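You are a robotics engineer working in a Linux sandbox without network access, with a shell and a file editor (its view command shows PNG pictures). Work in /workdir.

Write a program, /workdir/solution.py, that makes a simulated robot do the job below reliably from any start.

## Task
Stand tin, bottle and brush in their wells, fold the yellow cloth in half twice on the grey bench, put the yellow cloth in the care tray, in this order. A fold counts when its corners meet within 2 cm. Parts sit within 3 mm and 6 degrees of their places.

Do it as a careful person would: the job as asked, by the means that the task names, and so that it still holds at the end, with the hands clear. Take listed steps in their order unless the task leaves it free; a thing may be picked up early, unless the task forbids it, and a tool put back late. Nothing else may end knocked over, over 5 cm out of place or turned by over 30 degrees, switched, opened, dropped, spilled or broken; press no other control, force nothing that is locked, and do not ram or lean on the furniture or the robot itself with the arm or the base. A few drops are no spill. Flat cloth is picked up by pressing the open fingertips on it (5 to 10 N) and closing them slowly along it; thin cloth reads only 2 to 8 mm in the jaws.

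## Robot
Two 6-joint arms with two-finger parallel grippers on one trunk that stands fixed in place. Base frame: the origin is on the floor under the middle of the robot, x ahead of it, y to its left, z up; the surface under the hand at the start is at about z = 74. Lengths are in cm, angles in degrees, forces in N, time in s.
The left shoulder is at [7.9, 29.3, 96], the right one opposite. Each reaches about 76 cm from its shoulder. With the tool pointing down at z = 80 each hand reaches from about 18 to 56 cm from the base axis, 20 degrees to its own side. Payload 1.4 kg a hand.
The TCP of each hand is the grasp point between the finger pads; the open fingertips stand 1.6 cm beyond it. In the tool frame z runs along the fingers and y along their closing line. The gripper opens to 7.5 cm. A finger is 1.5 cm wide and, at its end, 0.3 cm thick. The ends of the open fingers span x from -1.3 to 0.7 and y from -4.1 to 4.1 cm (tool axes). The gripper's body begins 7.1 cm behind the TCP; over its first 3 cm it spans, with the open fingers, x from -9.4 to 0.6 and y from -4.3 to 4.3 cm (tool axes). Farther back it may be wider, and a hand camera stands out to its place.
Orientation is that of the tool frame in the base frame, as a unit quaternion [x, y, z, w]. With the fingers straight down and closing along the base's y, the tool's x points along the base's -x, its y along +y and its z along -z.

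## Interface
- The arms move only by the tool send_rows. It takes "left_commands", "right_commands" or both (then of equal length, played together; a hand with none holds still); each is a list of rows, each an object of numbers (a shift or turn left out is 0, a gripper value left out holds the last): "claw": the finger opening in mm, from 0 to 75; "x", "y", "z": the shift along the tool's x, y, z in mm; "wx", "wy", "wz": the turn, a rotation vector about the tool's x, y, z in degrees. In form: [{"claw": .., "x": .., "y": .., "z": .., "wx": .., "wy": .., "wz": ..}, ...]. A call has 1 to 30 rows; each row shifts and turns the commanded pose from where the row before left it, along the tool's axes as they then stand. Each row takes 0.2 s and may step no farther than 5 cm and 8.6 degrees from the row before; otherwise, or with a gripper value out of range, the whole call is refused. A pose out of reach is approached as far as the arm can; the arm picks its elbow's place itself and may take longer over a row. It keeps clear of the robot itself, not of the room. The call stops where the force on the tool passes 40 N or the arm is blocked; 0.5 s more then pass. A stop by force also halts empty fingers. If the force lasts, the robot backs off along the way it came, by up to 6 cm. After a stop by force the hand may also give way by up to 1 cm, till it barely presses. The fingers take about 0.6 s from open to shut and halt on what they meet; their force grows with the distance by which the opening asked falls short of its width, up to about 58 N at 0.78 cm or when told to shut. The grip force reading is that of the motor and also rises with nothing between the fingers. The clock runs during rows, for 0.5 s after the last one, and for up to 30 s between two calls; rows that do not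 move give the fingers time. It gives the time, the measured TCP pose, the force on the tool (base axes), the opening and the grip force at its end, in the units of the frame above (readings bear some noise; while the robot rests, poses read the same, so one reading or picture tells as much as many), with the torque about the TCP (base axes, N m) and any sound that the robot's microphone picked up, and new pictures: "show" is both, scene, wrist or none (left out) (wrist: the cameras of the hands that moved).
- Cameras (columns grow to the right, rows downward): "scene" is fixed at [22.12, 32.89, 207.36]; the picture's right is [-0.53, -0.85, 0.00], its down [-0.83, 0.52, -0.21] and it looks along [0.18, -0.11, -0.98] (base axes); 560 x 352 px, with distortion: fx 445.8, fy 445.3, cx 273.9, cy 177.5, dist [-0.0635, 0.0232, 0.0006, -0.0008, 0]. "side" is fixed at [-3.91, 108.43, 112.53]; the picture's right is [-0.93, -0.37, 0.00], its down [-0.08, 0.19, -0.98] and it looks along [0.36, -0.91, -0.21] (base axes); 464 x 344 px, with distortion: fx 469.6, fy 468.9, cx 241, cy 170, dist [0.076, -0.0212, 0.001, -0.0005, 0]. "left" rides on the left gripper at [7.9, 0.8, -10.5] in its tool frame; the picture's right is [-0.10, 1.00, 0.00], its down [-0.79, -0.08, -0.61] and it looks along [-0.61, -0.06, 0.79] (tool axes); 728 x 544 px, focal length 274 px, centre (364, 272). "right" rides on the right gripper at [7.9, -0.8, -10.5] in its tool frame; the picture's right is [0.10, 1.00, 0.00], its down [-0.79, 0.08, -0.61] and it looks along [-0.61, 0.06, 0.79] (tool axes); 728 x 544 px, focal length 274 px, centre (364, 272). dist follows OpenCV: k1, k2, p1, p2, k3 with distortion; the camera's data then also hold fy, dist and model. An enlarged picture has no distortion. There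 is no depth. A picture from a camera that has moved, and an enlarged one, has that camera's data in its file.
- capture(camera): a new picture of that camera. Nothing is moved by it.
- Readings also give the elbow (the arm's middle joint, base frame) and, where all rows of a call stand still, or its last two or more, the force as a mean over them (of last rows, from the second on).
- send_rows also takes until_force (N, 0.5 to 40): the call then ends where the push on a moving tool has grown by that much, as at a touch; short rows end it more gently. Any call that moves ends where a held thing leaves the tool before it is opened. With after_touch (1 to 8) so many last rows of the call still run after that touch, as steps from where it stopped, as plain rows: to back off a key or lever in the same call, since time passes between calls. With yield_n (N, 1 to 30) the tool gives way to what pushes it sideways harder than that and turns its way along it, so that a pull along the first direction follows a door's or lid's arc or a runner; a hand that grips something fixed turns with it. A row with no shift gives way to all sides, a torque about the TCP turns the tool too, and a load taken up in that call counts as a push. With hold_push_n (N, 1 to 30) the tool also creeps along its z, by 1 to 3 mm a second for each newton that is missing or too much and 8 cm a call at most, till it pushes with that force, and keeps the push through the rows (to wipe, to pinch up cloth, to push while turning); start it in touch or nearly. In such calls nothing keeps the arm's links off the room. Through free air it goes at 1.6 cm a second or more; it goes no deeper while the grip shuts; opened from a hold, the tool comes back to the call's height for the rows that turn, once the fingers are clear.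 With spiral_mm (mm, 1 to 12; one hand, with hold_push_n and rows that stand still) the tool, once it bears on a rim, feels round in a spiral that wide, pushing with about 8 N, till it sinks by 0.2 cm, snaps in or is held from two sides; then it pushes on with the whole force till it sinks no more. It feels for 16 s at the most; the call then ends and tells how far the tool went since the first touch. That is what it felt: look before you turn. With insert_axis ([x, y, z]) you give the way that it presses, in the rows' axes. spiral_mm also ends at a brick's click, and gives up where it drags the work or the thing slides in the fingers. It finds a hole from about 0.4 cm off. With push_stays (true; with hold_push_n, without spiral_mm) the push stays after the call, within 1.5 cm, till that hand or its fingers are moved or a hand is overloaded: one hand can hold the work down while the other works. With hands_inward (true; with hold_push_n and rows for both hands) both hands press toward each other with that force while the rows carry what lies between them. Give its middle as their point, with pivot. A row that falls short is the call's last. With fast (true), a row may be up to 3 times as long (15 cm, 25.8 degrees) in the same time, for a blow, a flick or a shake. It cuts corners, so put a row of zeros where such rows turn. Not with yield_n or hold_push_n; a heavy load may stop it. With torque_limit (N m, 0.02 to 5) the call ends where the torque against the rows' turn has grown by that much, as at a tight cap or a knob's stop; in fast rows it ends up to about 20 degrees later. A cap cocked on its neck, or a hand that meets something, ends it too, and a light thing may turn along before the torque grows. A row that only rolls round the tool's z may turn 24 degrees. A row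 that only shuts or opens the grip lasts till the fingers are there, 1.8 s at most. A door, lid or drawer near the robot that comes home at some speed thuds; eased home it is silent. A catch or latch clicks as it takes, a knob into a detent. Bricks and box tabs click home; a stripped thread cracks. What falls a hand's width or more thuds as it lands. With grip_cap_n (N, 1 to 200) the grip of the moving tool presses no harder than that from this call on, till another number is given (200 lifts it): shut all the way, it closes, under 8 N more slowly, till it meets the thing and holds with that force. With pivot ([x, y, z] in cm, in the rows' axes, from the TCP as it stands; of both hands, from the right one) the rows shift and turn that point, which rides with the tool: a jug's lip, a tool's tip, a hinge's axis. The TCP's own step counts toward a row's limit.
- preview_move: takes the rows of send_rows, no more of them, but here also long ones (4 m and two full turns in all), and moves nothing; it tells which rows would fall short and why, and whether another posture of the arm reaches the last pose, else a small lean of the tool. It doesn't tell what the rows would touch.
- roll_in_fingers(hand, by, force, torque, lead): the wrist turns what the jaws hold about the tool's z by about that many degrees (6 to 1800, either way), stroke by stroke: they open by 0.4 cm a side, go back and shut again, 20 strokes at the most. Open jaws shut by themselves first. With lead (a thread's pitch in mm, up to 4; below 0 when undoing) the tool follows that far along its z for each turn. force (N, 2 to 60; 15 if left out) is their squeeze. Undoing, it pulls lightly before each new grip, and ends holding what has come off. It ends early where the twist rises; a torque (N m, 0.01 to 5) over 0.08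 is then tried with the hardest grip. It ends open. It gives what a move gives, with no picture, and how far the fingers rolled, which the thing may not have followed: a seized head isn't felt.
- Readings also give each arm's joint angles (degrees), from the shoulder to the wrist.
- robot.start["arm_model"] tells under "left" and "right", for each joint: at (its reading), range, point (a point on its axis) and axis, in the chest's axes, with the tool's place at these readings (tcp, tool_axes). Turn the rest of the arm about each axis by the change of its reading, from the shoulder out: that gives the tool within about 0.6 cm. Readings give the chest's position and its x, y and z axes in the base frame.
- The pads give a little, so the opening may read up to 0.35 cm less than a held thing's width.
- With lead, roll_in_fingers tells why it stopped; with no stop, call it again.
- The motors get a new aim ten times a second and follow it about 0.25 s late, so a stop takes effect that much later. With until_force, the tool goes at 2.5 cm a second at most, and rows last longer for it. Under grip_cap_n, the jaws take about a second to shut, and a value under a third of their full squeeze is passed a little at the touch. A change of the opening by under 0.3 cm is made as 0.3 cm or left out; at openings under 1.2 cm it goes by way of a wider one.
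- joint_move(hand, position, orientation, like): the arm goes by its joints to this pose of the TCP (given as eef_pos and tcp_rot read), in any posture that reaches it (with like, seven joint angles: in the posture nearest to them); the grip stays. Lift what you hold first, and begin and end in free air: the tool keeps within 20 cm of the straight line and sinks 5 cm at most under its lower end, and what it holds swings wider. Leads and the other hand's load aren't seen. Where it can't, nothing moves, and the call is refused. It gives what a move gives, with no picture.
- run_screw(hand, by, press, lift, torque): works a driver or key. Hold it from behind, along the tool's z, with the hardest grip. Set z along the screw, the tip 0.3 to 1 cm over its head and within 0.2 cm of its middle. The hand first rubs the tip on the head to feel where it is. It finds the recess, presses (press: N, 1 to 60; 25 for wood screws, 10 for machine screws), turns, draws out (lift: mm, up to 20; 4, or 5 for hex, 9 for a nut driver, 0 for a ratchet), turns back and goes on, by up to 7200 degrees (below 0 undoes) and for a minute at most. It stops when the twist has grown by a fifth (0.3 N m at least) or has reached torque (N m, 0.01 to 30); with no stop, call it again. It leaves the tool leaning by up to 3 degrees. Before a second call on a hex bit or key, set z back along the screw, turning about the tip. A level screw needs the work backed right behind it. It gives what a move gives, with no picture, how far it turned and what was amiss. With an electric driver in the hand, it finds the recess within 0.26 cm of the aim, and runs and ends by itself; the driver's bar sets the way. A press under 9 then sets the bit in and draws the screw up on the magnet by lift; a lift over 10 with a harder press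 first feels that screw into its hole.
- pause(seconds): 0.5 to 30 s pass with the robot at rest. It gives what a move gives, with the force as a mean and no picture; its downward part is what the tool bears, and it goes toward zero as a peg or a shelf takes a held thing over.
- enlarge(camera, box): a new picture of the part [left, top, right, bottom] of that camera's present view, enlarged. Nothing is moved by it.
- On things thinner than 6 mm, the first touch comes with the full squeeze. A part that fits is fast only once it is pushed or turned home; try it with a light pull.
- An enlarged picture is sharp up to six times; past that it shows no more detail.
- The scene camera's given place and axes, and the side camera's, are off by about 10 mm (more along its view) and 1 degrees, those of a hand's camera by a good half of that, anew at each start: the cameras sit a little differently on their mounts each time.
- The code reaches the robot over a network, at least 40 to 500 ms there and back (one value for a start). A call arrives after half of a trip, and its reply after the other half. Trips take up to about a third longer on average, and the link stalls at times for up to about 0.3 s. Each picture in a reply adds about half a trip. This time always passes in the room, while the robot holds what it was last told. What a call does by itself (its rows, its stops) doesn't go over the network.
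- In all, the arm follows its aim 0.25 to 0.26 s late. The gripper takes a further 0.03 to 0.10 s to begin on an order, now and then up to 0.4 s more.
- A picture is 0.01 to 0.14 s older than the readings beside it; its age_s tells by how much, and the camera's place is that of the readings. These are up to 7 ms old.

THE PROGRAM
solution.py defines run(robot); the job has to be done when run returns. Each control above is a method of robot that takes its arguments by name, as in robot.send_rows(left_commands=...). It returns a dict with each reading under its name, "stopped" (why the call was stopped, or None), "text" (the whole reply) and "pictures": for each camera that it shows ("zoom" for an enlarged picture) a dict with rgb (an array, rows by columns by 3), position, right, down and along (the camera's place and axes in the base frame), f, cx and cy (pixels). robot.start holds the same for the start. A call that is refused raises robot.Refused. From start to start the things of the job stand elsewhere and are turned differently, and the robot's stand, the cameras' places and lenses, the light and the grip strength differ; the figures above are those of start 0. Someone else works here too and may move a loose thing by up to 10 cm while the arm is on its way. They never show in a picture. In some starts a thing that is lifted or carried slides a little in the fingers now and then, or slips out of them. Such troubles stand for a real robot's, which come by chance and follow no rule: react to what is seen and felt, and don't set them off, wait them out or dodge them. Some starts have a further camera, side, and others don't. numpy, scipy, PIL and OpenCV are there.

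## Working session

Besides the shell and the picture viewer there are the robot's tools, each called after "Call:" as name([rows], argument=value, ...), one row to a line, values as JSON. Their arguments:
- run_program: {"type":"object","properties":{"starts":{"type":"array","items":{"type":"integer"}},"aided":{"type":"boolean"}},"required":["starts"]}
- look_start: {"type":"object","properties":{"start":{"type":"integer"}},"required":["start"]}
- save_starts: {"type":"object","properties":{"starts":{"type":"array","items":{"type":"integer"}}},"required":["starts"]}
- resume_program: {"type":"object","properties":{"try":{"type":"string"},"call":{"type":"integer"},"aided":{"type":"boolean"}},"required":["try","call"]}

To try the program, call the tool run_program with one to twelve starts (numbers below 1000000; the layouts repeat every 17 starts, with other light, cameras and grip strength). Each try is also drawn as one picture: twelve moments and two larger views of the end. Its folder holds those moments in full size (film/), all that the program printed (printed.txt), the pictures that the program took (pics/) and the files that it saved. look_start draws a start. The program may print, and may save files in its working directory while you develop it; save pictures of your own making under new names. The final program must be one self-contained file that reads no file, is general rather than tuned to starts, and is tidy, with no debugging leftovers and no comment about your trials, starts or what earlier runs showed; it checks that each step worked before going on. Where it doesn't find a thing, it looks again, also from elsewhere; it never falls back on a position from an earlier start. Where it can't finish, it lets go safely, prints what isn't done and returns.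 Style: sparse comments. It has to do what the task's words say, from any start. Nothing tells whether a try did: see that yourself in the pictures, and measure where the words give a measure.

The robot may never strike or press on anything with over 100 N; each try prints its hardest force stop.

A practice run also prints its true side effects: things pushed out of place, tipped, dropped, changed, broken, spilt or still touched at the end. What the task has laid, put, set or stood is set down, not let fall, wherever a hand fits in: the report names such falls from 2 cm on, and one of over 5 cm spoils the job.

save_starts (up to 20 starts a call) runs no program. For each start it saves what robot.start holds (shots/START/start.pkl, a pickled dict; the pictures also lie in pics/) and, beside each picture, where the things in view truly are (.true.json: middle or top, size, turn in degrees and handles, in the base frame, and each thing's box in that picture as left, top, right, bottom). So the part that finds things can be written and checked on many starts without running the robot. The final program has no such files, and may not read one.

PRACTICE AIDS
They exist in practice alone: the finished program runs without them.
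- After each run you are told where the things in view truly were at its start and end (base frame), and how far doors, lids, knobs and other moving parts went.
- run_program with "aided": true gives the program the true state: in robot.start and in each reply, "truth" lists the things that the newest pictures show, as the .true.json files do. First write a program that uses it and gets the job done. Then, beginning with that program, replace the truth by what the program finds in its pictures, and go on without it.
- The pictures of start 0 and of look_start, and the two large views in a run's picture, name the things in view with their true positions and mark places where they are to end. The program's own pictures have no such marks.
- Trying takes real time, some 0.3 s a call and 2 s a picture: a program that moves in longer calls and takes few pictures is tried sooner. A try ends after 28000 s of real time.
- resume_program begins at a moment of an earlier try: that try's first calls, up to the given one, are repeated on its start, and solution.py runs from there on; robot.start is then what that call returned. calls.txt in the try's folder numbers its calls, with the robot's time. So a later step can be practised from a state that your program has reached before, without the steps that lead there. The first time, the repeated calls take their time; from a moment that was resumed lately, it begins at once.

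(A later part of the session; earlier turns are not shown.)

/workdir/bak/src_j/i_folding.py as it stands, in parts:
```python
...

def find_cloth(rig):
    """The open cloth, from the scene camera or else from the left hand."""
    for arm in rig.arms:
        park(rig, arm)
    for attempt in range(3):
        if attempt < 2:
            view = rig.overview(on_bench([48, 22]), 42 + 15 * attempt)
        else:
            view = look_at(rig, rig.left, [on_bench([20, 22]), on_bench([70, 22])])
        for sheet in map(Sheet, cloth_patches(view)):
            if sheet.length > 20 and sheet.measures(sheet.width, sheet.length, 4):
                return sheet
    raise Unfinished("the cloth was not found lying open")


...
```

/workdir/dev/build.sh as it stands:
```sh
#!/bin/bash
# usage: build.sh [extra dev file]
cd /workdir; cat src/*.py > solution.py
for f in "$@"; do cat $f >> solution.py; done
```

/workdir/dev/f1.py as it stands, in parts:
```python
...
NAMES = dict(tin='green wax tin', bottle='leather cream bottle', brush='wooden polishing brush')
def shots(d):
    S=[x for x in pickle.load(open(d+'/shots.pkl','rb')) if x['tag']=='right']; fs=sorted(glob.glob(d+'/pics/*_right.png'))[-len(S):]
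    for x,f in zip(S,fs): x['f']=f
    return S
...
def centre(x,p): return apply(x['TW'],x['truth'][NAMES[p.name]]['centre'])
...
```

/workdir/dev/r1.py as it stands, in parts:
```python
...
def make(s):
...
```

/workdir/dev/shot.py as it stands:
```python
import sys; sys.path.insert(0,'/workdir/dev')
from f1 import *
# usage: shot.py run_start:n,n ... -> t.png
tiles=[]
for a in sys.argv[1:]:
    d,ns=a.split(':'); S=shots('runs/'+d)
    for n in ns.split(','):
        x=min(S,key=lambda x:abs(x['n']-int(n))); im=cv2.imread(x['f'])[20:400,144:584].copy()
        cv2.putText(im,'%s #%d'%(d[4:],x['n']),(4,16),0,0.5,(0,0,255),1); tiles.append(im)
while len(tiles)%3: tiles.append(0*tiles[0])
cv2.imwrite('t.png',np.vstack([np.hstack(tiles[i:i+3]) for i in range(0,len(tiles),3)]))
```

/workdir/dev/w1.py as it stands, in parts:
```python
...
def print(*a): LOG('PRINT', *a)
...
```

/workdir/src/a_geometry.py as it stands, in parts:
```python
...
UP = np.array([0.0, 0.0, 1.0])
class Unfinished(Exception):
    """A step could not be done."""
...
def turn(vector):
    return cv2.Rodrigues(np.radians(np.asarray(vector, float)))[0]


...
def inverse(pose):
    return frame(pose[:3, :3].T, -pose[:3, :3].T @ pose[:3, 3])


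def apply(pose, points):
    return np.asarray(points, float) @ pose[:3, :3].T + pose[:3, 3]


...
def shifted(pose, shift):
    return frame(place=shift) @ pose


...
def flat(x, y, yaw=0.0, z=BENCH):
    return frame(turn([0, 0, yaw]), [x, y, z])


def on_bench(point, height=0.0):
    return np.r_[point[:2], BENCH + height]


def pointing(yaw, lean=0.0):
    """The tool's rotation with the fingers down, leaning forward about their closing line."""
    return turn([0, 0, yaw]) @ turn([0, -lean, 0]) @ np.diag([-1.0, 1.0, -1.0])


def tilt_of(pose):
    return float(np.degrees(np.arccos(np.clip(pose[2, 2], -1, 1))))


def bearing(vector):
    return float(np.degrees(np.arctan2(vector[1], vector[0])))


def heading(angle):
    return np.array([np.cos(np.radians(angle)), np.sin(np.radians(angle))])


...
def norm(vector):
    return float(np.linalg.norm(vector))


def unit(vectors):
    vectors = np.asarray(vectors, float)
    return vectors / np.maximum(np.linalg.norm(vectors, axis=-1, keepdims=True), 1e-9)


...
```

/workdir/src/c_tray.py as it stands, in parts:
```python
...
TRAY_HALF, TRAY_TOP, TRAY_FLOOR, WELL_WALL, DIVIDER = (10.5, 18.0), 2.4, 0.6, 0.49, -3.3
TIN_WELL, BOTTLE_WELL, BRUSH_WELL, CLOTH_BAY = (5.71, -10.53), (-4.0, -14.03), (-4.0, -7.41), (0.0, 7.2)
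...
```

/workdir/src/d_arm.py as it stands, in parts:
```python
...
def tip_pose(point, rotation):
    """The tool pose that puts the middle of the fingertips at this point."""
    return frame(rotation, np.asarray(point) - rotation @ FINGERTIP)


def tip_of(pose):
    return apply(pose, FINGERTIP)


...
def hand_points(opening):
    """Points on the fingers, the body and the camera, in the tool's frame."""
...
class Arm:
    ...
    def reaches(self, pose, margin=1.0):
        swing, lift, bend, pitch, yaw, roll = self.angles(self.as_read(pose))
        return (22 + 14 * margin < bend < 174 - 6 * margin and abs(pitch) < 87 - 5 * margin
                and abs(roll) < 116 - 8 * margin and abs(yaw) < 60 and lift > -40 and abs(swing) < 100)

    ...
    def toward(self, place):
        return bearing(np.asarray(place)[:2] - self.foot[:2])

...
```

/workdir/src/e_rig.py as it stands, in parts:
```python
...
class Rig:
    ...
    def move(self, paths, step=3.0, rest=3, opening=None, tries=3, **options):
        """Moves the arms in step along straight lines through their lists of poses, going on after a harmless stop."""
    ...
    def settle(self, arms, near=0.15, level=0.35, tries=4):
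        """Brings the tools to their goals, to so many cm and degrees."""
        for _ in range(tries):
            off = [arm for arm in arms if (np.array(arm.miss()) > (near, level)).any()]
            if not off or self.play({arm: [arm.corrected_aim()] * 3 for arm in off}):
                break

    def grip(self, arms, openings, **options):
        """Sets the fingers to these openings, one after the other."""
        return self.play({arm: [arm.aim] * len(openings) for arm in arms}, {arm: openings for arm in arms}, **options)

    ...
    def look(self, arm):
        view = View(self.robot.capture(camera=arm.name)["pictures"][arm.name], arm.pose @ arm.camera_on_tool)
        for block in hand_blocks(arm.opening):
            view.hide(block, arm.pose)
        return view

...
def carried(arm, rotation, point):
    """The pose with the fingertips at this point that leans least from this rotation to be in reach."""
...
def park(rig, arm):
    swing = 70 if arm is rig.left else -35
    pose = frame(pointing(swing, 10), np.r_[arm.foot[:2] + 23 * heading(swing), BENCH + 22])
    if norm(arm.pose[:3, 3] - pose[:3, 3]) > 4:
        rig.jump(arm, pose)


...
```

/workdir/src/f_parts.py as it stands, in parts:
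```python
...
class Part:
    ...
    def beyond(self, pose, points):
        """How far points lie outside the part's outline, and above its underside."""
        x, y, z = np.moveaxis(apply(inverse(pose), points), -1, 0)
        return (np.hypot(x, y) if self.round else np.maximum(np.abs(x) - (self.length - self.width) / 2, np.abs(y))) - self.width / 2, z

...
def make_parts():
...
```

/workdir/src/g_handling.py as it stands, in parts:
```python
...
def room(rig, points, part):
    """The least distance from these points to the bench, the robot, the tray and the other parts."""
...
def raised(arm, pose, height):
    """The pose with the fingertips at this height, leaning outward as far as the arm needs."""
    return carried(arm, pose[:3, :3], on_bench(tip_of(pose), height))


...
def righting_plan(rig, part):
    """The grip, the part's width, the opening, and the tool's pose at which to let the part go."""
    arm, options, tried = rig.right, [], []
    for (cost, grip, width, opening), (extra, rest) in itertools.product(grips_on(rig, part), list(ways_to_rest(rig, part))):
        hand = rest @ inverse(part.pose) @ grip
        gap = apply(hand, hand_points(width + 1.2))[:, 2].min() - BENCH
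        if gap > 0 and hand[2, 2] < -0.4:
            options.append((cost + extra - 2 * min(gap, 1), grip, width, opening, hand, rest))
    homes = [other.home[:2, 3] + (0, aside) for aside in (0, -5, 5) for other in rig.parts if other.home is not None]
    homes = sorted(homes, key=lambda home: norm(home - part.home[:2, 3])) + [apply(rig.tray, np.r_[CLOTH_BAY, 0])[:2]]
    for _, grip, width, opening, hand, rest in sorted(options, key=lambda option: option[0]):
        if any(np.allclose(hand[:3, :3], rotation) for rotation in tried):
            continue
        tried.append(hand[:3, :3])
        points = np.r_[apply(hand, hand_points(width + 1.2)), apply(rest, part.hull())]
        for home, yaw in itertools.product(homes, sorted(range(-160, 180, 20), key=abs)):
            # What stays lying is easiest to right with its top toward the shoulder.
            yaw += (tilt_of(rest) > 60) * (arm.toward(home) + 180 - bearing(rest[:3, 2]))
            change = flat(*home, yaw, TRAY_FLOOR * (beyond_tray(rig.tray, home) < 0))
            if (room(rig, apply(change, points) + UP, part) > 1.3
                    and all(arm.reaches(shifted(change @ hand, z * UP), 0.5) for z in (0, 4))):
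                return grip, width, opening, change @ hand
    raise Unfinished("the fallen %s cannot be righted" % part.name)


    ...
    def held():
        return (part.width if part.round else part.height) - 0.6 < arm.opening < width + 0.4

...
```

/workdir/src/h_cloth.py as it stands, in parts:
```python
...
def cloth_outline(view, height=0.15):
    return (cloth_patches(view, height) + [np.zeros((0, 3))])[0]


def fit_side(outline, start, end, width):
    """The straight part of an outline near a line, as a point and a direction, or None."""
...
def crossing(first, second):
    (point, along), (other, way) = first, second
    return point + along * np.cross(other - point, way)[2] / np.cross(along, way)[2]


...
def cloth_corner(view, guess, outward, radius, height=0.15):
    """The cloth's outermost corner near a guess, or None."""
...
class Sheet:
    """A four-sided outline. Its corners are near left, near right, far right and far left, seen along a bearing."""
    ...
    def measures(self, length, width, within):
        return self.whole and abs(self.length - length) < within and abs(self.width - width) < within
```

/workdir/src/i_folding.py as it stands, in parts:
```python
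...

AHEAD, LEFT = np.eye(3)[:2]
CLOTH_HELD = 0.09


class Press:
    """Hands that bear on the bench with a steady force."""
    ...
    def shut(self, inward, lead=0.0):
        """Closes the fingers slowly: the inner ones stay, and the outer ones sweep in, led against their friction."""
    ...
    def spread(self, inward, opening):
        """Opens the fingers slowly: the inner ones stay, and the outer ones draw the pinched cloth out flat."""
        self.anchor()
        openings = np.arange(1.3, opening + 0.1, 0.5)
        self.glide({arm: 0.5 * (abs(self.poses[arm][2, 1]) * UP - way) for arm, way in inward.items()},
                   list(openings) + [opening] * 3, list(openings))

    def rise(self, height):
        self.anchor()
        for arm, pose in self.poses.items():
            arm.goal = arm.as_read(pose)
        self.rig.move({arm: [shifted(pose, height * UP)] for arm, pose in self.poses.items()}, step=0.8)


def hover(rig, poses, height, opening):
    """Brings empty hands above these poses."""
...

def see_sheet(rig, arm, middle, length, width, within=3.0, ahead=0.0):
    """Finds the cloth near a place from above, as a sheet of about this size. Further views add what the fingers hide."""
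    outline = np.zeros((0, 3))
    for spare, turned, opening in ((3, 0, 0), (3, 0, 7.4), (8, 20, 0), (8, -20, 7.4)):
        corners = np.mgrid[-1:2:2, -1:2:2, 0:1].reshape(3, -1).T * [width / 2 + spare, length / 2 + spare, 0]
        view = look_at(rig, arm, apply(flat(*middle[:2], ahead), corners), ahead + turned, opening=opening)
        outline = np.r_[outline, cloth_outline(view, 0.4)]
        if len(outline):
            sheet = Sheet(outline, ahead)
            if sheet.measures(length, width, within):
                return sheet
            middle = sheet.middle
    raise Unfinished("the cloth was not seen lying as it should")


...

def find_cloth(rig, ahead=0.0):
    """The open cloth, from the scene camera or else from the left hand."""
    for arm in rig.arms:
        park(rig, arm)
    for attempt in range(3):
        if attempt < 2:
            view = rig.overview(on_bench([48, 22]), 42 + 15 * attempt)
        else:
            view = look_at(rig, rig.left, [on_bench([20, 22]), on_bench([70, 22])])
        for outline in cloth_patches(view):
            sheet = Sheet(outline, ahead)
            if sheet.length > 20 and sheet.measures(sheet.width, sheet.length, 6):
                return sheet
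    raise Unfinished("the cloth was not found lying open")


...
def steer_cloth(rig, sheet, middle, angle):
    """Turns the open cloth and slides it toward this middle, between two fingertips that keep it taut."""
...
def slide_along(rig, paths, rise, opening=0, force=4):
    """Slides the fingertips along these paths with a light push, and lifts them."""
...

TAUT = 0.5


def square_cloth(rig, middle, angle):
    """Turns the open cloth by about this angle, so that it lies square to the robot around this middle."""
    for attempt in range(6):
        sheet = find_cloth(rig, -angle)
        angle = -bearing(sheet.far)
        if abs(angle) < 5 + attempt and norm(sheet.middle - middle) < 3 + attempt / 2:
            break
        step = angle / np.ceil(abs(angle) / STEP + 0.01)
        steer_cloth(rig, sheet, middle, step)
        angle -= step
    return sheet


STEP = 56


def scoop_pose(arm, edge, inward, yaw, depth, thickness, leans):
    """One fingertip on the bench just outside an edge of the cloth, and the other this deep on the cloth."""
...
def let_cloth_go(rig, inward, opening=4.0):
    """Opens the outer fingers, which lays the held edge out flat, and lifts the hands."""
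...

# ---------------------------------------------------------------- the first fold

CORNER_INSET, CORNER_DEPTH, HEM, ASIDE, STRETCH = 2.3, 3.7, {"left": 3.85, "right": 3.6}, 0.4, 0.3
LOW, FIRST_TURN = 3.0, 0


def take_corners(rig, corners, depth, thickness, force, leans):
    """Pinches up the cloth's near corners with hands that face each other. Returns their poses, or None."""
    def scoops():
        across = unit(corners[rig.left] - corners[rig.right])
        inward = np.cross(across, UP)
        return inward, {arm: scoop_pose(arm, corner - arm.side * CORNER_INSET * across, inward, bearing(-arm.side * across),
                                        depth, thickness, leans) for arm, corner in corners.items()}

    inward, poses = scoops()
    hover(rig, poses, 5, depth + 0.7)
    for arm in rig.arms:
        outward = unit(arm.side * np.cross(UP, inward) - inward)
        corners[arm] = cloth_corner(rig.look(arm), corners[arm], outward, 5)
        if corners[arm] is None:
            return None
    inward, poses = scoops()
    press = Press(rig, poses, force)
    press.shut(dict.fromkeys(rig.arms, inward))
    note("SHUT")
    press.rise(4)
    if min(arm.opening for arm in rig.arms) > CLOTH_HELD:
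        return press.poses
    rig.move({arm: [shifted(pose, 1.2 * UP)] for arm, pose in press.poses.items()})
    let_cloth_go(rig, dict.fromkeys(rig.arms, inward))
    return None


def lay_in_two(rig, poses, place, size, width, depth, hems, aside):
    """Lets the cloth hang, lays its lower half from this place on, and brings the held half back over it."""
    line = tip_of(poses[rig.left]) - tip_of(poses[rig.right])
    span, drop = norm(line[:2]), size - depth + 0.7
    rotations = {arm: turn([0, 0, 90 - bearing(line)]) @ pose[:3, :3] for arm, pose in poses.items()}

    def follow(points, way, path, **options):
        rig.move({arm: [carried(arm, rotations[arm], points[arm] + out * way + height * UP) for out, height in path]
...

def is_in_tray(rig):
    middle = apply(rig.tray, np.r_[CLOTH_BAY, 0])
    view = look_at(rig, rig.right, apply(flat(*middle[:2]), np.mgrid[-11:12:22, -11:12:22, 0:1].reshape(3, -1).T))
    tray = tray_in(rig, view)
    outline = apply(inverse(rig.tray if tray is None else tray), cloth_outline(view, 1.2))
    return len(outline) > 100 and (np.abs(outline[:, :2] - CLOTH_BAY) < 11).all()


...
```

```bash
cd /workdir; grep -E '^(FIND_PART|TRY_TO|PICK_UP|DROP|INSPECT)' runs/072_start2/dbg.txt | head; python3 - <<'E'
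import sys; sys.path.insert(0,'/workdir/dev')
from f1 import *
P=make_parts()
for x in shots('runs/072_start2')[5:22:2]: print(x['n'],[(centre(x,p).round(1).tolist(),x['truth'][NAMES[p.name]]['yaw']) for p in P])
E
python3 dev/shot.py 072_start2:25,30,34,38,57,60
```

```text
FIND_PART tin at [-16.6, 13.3, 1.2] t0 err [-0.1, 0.2, 0.0] t0
PICK_UP tin False w 7.50
TRY_TO_SEAT tin at [-20.3, 6.9, 1.2] t0 err [-0.3, 0.1, 0.0] t0
PICK_UP tin True w 5.44
DROP tin angle 13
TRY_TO_SEAT tin at [-6.4, -1.4, 2.9] t29 None
INSPECT tin at [-6.4, -1.4, 2.9] t29 err [-0.0, 0.1, -0.0] t26
FIND_PART tin at [-6.4, -1.4, 2.9] t29 err [-0.0, 0.1, -0.0] t26
INSPECT tin at [-6.4, -1.4, 2.9] t29 err [-0.1, -0.1, -0.0] t29
FIND_PART tin at [-6.4, -1.4, 2.9] t29 err [-0.1, -0.1, -0.0] t29
23 [([34.6, -6.2, 75.2], -87.0), ([32.8, -34.5, 77.4], -108.0), ([33.7, -18.5, 75.4], 150.0)]
31 [([31.0, -12.7, 75.2], -88.0), ([32.8, -34.5, 77.4], -108.0), ([33.7, -18.5, 75.4], 150.0)]
44 [([31.0, -12.7, 75.2], -88.0), ([32.8, -34.5, 77.4], -108.0), ([33.7, -18.5, 75.4], 150.0)]
54 [([45.0, -20.8, 76.9], -105.0), ([32.8, -34.5, 77.4], -108.0), ([33.7, -18.5, 75.4], 150.0)]
60 [([45.0, -20.8, 76.9], -105.0), ([32.8, -34.5, 77.4], -108.0), ([33.7, -18.5, 75.4], 150.0)]
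70 [([45.0, -20.8, 76.9], -105.0), ([32.8, -34.5, 77.4], -108.0), ([33.7, -18.5, 75.4], 150.0)]
79 [([45.0, -20.8, 76.9], -105.0), ([32.8, -34.5, 77.4], -108.0), ([33.7, -18.5, 75.4], 150.0)]
104 [([12.9, -16.2, 5.8], 131.0), ([32.8, -34.5, 77.4], -108.0), ([33.7, -18.5, 75.4], 150.0)]
110 [([12.9, -16.2, 5.8], 131.0), ([32.8, -34.5, 77.4], -108.0), ([33.7, -18.5, 75.4], 150.0)]
```

View /workdir/t.png

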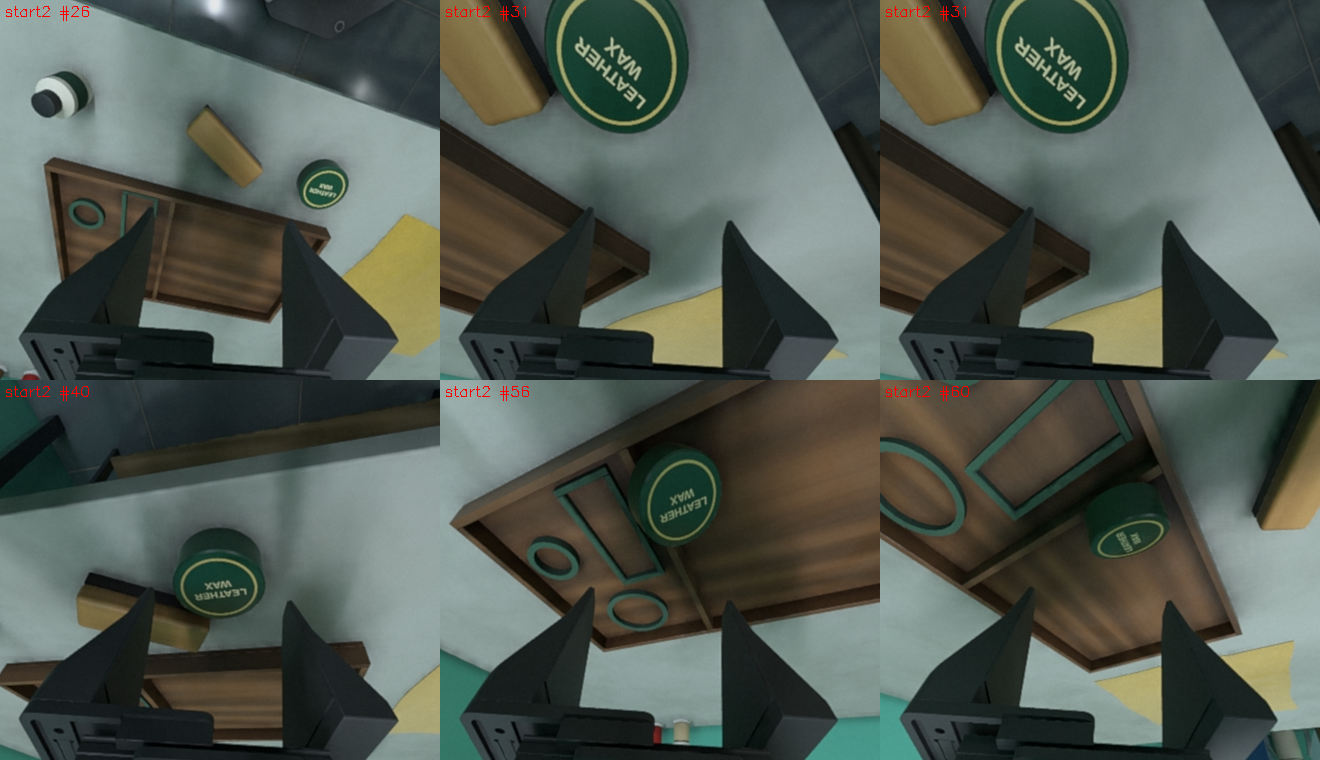

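```bash
cd /workdir; python3 - <<'E'
def sub(f,a,b,n=1):
    s=open(f).read(); assert a in s,(f,a); open(f,'w').write(s.replace(a,b) if n==0 else s.replace(a,b,n))
sub('src/g_handling.py','''        for home, yaw in itertools.product(homes, sorted(range(-160, 180, 20), key=abs)):
            # What stays lying is easiest to right with its top toward the shoulder.
            yaw += (tilt_of(rest) > 60) * (arm.toward(home) + 180 - bearing(rest[:3, 2]))
''','''        # What stays lying cannot roll out of the tray, and is easiest to right with its top toward the shoulder.
        lying = tilt_of(rest) > 60
        for home, yaw in itertools.product(bay + homes if lying else homes + bay, sorted(range(-160, 180, 20), key=abs)):
            yaw += lying * (arm.toward(home) + 180 - bearing(rest[:3, 2]))
''')
sub('src/g_handling.py','''    homes = sorted(homes, key=lambda home: norm(home - part.home[:2, 3])) + [apply(rig.tray, np.r_[CLOTH_BAY, 0])[:2]]
''','''    homes, bay = sorted(homes, key=lambda home: norm(home - part.home[:2, 3])), [apply(rig.tray, np.r_[CLOTH_BAY, 0])[:2]]
''')
f='src/i_folding.py'
sub(f,'''AHEAD, LEFT = np.eye(3)[:2]
CLOTH_HELD = 0.09
''','''AHEAD, LEFT = np.eye(3)[:2]
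CLOTH_HELD, TAUT = 0.09, 0.5
''')
sub(f,'''TAUT = 0.5


def square_cloth(rig, middle, angle):
    """Turns the open cloth by about this angle, so that it lies square to the robot around this middle."""
    for attempt in range(6):
        sheet = find_cloth(rig, -angle)
        angle = -bearing(sheet.far)
        if abs(angle) < 5 + attempt and norm(sheet.middle - middle) < 3 + attempt / 2:
            break
        step = angle / np.ceil(abs(angle) / STEP + 0.01)
        steer_cloth(rig, sheet, middle, step)
        angle -= step
    return sheet


STEP = 56
''','''def square_cloth(rig, middle):
    """Brings the open cloth square to the robot around this middle."""
    for attempt in range(6):
        sheet = find_cloth(rig)
        if abs(bearing(sheet.far)) < 5 + attempt and norm(sheet.middle - middle) < 3 + attempt / 2:
            return sheet
        steer_cloth(rig, sheet, middle, -bearing(sheet.far))
    return find_cloth(rig)
''')
sub(f,'def find_cloth(rig, ahead=0.0):','def find_cloth(rig):')
sub(f,'''            sheet = Sheet(outline, ahead)
            if sheet.length > 20''','''            sheet = Sheet(outline)
            if sheet.length > 20''')
s=open(f).read()
s=s[:s.index('# ---------------------------------------------------------------- the first fold')]+'''# ---------------------------------------------------------------- the first fold

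CORNER_INSET, CORNER_DEPTH = 2.3, 3.7
# How far the cloth's edge ends up beyond the fingers that held it.
HEM = {"left": 3.85, "right": 3.6}


def take_corners(rig, corners):
    """Pinches up the cloth's near corners with hands that face each other. Returns their poses, or None."""
    def scoops():
        across = unit(corners[rig.left] - corners[rig.right])
        inward = np.cross(across, UP)
        return inward, {arm: scoop_pose(arm, corner - arm.side * CORNER_INSET * across, inward, bearing(-arm.side * across),
                                        CORNER_DEPTH, 0.12, (10, 15, 20, 25, 30, 35, 5, 0)) for arm, corner in corners.items()}

    inward, poses = scoops()
    hover(rig, poses, 5, CORNER_DEPTH + 0.7)
    for arm in rig.arms:
        corners[arm] = cloth_corner(rig.look(arm), corners[arm], unit(arm.side * np.cross(UP, inward) - inward), 5)
        if corners[arm] is None:
            return None
    inward, poses = scoops()
    press = Press(rig, poses, 7)
    press.shut(dict.fromkeys(rig.arms, inward))
    press.rise(4)
    if min(arm.opening for arm in rig.arms) > CLOTH_HELD:
        return press.poses
    rig.move({arm: [shifted(pose, 1.2 * UP)] for arm, pose in press.poses.items()})
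    let_cloth_go(rig, dict.fromkeys(rig.arms, inward))
    return None


def lay_in_two(rig, poses, place, size):
    """Lets the cloth hang, lays its lower half from this place on, and brings the held half back over it.

    Returns the middle of the strip, or None if the cloth had to be laid out open again.
    """
    line = tip_of(poses[rig.left]) - tip_of(poses[rig.right])
    span, drop = norm(line[:2]), size - CORNER_DEPTH + 0.7
    rotations = {arm: turn([0, 0, 90 - bearing(line)]) @ pose[:3, :3] for arm, pose in poses.items()}

    def follow(way, path, **options):
        rig.move({arm: [carried(arm, rotations[arm], points[arm] + out * way + height * UP) for out, height in path]
                  for arm in rig.arms}, **options)

    points = {arm: place + arm.side * span / 2 * LEFT for arm in rig.arms}
    rig.move({arm: [raised(arm, shifted(pose, 5 * AHEAD), 15)] for arm, pose in poses.items()}, step=1.5, rest=0)
    follow(AHEAD, [(6, 26), (0, drop + 2.5)], step=1.5, rest=6)
    follow(AHEAD, [(2, drop - 0.2), (6.5, drop - 3), (17.5, drop - 13.5)], step=1.2, rest=0)
    corners = {arm: place + arm.side * size / 2 * LEFT for arm in rig.arms}
    way, seen = AHEAD, set()
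    for stop, radius in (((10, 10.5), 7), ((5, 6.8), 3)):
        follow(way, [stop], step=1.0)
        for arm in rig.arms:
            corner = cloth_corner(rig.look(arm), corners[arm], unit(arm.side * LEFT - AHEAD), radius if arm in seen else 7)
            if corner is not None:
                corners[arm] = corner
                seen.add(arm)
        across, middle = unit(corners[rig.left] - corners[rig.right]), sum(corners.values()) / 2
        way = np.cross(across, UP)
        points = {arm: middle + (arm.side * (span + 0.3) / 2 + 0.4) * across + HEM[arm.name] * way for arm in rig.arms}
    if len(seen) < 2 or min(arm.opening for arm in rig.arms) < CLOTH_HELD:
        follow(AHEAD, [(15, 11), (drop - 5, 4), (drop - 2.5, 1.8)], step=1.2)
        let_cloth_go(rig, dict.fromkeys(rig.arms, -AHEAD))
        return None
    follow(way, [(2.5, 4.7), (0.5, 3.6), (0, 3.0)], step=1.0)
    rig.settle(rig.arms, 0.15, 1.0, 2)
    let_cloth_go(rig, dict.fromkeys(rig.arms, way), CORNER_DEPTH + 0.3)
    return middle + size / 4 * way


def fold_once(rig, place):
    """Folds the open cloth so that its edges meet at this place. Returns the strip."""
    for attempt in range(4):
        sheet = square_cloth(rig, place + 15 * AHEAD)
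        size = max(sheet.length, sheet.width)
        poses = take_corners(rig, dict(zip(rig.arms, sheet.corners)))
        middle = None if poses is None else lay_in_two(rig, poses, place, size)
        if middle is not None:
            park(rig, rig.right)
            return see_sheet(rig, rig.left, middle, size, size / 2)
    raise Unfinished("the cloth could not be folded once")


# ---------------------------------------------------------------- the second fold

STRIP_BEARING, END_INSET, END_DEPTH, END_HEM = 12, 7.2, 4.2, 2.95


def pat(rig, arm, points):
    """Presses wrinkles flat at these points with the shut fingertips."""
    poses = [carried(arm, pointing(arm.toward(point)), on_bench(point, 0.25)) for point in points]
    hover(rig, {arm: poses[0]}, 4, 0)
    for pose in poses:
        rig.move({arm: [shifted(pose, 2.5 * UP)]})
        rig.settle([arm], 0.25, 1.0, 1)
        rig.move({arm: [shifted(pose, height * UP) for height in (-0.6, -0.6, -0.6, 2.5)]}, step=0.7, rest=0)
    rig.move({arm: [shifted(poses[-1], 6 * UP)]}, rest=0)


def turning_places(sheet, middle, angle):
    """The shares and places of a sheet that turns by this angle, going ahead early and sideways late to this middle."""
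    shares = np.linspace(0, 1, 4 * int(max(abs(angle) / 11, norm(middle - sheet.middle) / 3) + 1) + 1)
    shifts = (middle - sheet.middle)[:2] * np.c_[1 - (1 - shares) ** 2, shares ** 2]
    return [(share, flat(*sheet.middle[:2] + shift, bearing(sheet.far) + share * angle)) for share, shift in zip(shares, shifts)]


def turn_strip(rig, strip, middle, angle):
    """Turns the strip clockwise and slides it to this middle, with a fingertip near each end."""
    paths = {arm: [carried(arm, pointing(yaw + part * share * angle, 25), apply(place, [ahead, arm.side * (11.5 + TAUT * share), 0]))
                   for share, place in turning_places(strip, middle, angle)]
             for arm, ahead, yaw, part in ((rig.left, 1.5, 20, 0.8), (rig.right, -1.5, 95, 0.5))}
    slide_along(rig, paths, 2)
    rig.move({rig.right: [shifted(rig.right.pose, 6 * UP - 12 * LEFT)]}, rest=0)


def take_end(rig, strip):
    """Pinches up the middle of the strip's near end with the left hand. Returns the hand's pose, or None."""
    arm, way, edge = rig.left, strip.far, strip.corners[0] + END_INSET * strip.right

    def scoop():
        return scoop_pose(arm, edge, way, bearing(strip.right), END_DEPTH, 0.25, (15, 10, 20, 5, 25, 0, 30, 35))

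    for aside, height in ((0, 5), (2, 7)):
        hover(rig, {arm: shifted(scoop(), -aside * strip.right)}, height, END_DEPTH + 0.7)
        view = rig.look(arm)
        corner = cloth_corner(view, strip.corners[0], -unit(strip.right + way), 5)
        side = fit_side(cloth_outline(view), edge - 4 * strip.right, edge + 3 * strip.right, 2.5)
        if corner is not None and side is not None:
            break
    else:
        return None
    edge = crossing(side, (corner + END_INSET * strip.right, way))
    press = Press(rig, {arm: scoop()}, 11)
    press.shut({arm: way})
    press.rise(4)
    if arm.opening > CLOTH_HELD:
        return press.poses[arm]
    let_cloth_go(rig, {arm: way})
    return None


def fold_over(rig, pose, strip, nearest):
    """Draws the strip back by its held end, and lays that end on the other. Returns the open corner, or None."""
    arm, way, across = rig.left, strip.far, -strip.right
    corner, radius = strip.corners[3] - (max(tip_of(pose)[0] - nearest, 0) / way[0] + 1.0) * way, 9

    def follow(path, **options):
        rig.move({arm: [carried(arm, turn(roll * across) @ pose[:3, :3], corner - END_INSET * across - short * way + height * UP)
                        for short, height, roll in path]}, **options)

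    follow([(strip.width - END_DEPTH - 1.2, 6, 0), (17, 7.5, 6)], step=1.2, rest=0)
    for stop in ((12, 7.5, 14), (END_HEM + 3.5, 5.5, 20)):
        follow([stop], step=1.0)
        seen = cloth_corner(rig.look(arm), corner, unit(across + way), radius)
        if seen is not None:
            corner, radius = seen, 3
    if arm.opening < CLOTH_HELD:
        return None
    follow([(END_HEM + 1.2, 3.0, 20), (END_HEM, 2.0, 20)], step=1.0)
    rig.settle([arm], 0.15, 1.0, 2)
    rig.grip([arm], [1.3, 1.8, 1.8])
    follow([(END_HEM - 1.3, 2.0, 0)], step=1.0, opening=3.5, rest=4)
    # The inner finger tips the standing hem over as it leaves.
    follow([(0, 1.1, 0), (-2, 1.1, 0), (-2.5, 6, 0)], step=0.7)
    return corner


def smooth_hem(rig, point, way):
    """Pins the stack at this point with one finger, and strokes the hem flat with the other."""
    arm = rig.left
    pose = carried(arm, turn(-3 * np.cross(UP, way)) @ pointing(bearing(way) - 90, 15), on_bench(point, 0.4))
    hover(rig, {arm: pose}, 4, 0)
    press = Press(rig, {arm: pose}, 5)
    press.spread({arm: -way}, 6.0)
    press.rise(5)


def fold_again(rig, strip, place):
    """Turns the strip to point ahead from this place, and folds it in half. Returns the stack."""
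    length, width = strip.length, strip.width
    pat(rig, rig.left, [strip.corners[k] + 2.3 * strip.far + aside * strip.right for k, aside in ((1, -2), (0, 2))])
    middle = place + 16.5 * np.r_[heading(STRIP_BEARING), 0]
    turn_strip(rig, strip, middle, STRIP_BEARING - 90 - bearing(strip.far))
    park(rig, rig.right)
    for attempt in range(4):
        strip = Sheet(see_sheet(rig, rig.left, middle, length, width, STRIP_BEARING - 90).outline, STRIP_BEARING)
        pose = take_end(rig, strip)
        corner = None if pose is None else fold_over(rig, pose, strip, max(place[0] - 10.5, 21))
        if corner is not None:
            smooth_hem(rig, corner + 2.5 * strip.right - 4.0 * strip.far, strip.far)
            return see_sheet(rig, rig.left, corner + width / 2 * (strip.right - strip.far), width, length / 2, STRIP_BEARING)
        middle = strip.middle
    raise Unfinished("the cloth could not be folded a second time")


# ---------------------------------------------------------------- laying the cloth in the tray

TIP_DEPTH = 4.5


def turn_stack(rig, stack, middle, angle):
    """Turns the stack under the open fingertips of the left hand, and slides it to this middle."""
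    arm, places = rig.left, turning_places(stack, middle, angle)
    yaw = arm.toward(middle) - angle / 2
    for lean in range(0, 31, 5):
        path = [tip_pose(apply(place, 0.5 * UP), pointing(yaw + share * angle, lean)) for share, place in places]
        if all(arm.reaches(pose, 0.6) for pose in path):
            return slide_along(rig, {arm: path}, 4, 7.4, 6)
    raise Unfinished("the folded cloth lies out of reach")


def take_tip(rig, arm, stack):
    """Pinches up the stack's far right corner. Returns whether it is held."""
    corner, inward = stack.corners[2], -unit(stack.right + stack.far)

    def scoop():
        return scoop_pose(arm, corner, inward, bearing(inward) - 90, TIP_DEPTH, 0.3, range(0, 41, 5))

    hover(rig, {arm: scoop()}, 6, TIP_DEPTH + 0.7)
    rig.settle([arm], 0.2, 0.7, 2)
    outline = cloth_outline(rig.look(arm), 0.4)
    near = outline[np.linalg.norm(outline - corner, axis=1) < 3.5]
    if len(near) > 15:
        corner = corner + ((near - corner) @ inward).min() * inward
    press = Press(rig, {arm: scoop()}, 11)
    press.shut({arm: inward}, 0.7)
    press.rise(2.5)
    if arm.opening < CLOTH_HELD:
        let_cloth_go(rig, {arm: inward})
        return False
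    return True


def lay_in_tray(rig, stack, place):
    """Turns the stack's open corner to the tray, tows it by that corner over the rim, and lays it down in the bay."""
    arm, size = rig.right, (stack.length + stack.width) / 2
    turn_stack(rig, stack, place, 90 - bearing(stack.far))
    park(rig, rig.left)
    for attempt in range(3):
        stack = see_sheet(rig, arm, place, size, size)
        if take_tip(rig, arm, stack):
            break
    else:
        raise Unfinished("the folded cloth could not be picked up")
    change = rig.tray @ flat(*CLOTH_BAY, 0, 0) @ inverse(flat(*stack.middle[:2], bearing(stack.far)))
    end = apply(change, on_bench(tip_of(arm.pose))) + rig.tray[:3, :3] @ [-0.4, -1.3, TRAY_FLOOR]
    rotation, way = change[:3, :3] @ pointing(bearing(arm.pose[:3, 1]) - 90, 10), unit(rig.tray[:3, 0] - rig.tray[:3, 1])
    rig.move({arm: [raised(arm, shifted(arm.pose, 0.5 * way), 4.5)]}, step=1.0, rest=0)
    rig.move({arm: [carried(arm, rotation, end - back * turn([0, 0, 15]) @ way + height * UP)
                    for back, height in ((13, 4.5), (4, 4.2), (1.5, 3.2), (0, 1.8))]}, step=1.2)
    rig.settle([arm], 0.2, 1.0, 2)
    rig.grip([arm], [1.5, 2.5, 3, 3])
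    rig.move({arm: [raised(arm, shifted(arm.pose, 0.5 * way), 14)]}, step=1.2)


'''+s[s.index('def is_in_tray'):]+'\n\n'
s=s.replace('def see_sheet(rig, arm, middle, length, width, within=3.0, ahead=0.0):','def see_sheet(rig, arm, middle, length, width, ahead=0.0):').replace('sheet.measures(length, width, within)','sheet.measures(length, width, 3.0)')
open(f,'w').write(s)
E
dev/build.sh; cat > /tmp/t.py <<'E'
import sys; sys.path.insert(0,'/workdir/dev')
exec(open('/workdir/dev/r1.py').read().split("if __name__")[0])
for s in (0,1,2,6,9,12,13,16):
    rig=make(s); arm=rig.right
    for o in rig.parts: o.pose=rig.tray@o.seat
    way=unit([1,-1,0]); end=apply(rig.tray,[7.5-3.2-0.4,7.2-7.5+3.2-1.3,0.6]); out=[]
    for yaw in (35,45,55):
      for back,h in ((4,4.2),(0,1.8)):
        p=carried(arm,pointing(yaw,10),end-back*turn([0,0,15])@way+h*UP); pts=apply(p,hand_points(3))[:22]
        o,z=rig.parts[1].beyond(rig.parts[1].pose,pts)
        out.append('%.0f:%.1f/%.1f'%(180-tilt_of(p),np.maximum(o,z-6.8).min(),room(rig,pts,rig.parts[1])))
    print(s,out)
E
python3 /tmp/t.py; grep -h '^END' runs/0[56]*/dbg.txt | grep -v '\[-[12][0-9]\.' | cut -c1-170 | head -5; for d in runs/0[456]*; do grep -l "PICK_UP brush" $d/dbg.txt; done 2>/dev/null | sed 's/_.*//' | uniq -c
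```

```text
0 ['10:7.5/10.6', '10:4.9/8.2', '10:6.6/10.6', '10:4.2/8.2', '10:6.6/10.6', '10:4.2/8.2']
1 ['12:7.6/10.1', '19:4.8/6.1', '12:6.3/10.1', '19:3.5/6.3', '12:6.3/10.2', '18:3.1/6.4']
2 ['10:7.5/10.6', '10:4.9/8.2', '10:6.6/10.6', '10:4.2/8.2', '10:6.6/10.6', '10:4.2/8.2']
6 ['10:7.5/10.6', '15:4.7/7.2', '10:6.6/10.6', '15:3.5/7.2', '10:6.6/10.6', '14:3.5/7.3']
9 ['10:7.5/10.6', '10:4.9/8.2', '10:6.6/10.6', '10:4.2/8.2', '10:6.6/10.6', '10:4.2/8.2']
12 ['10:7.5/10.6', '10:4.9/8.2', '10:6.6/10.6', '10:4.2/8.2', '10:6.6/10.6', '10:4.2/8.2']
13 ['10:7.5/10.6', '10:4.9/8.2', '10:6.6/10.6', '10:4.2/8.2', '10:6.6/10.6', '10:4.2/8.2']
16 ['12:7.7/10.1', '17:4.9/6.7', '12:6.3/10.2', '16:3.6/6.8', '12:6.3/10.2', '16:3.5/7.0']
     12 runs/045
```

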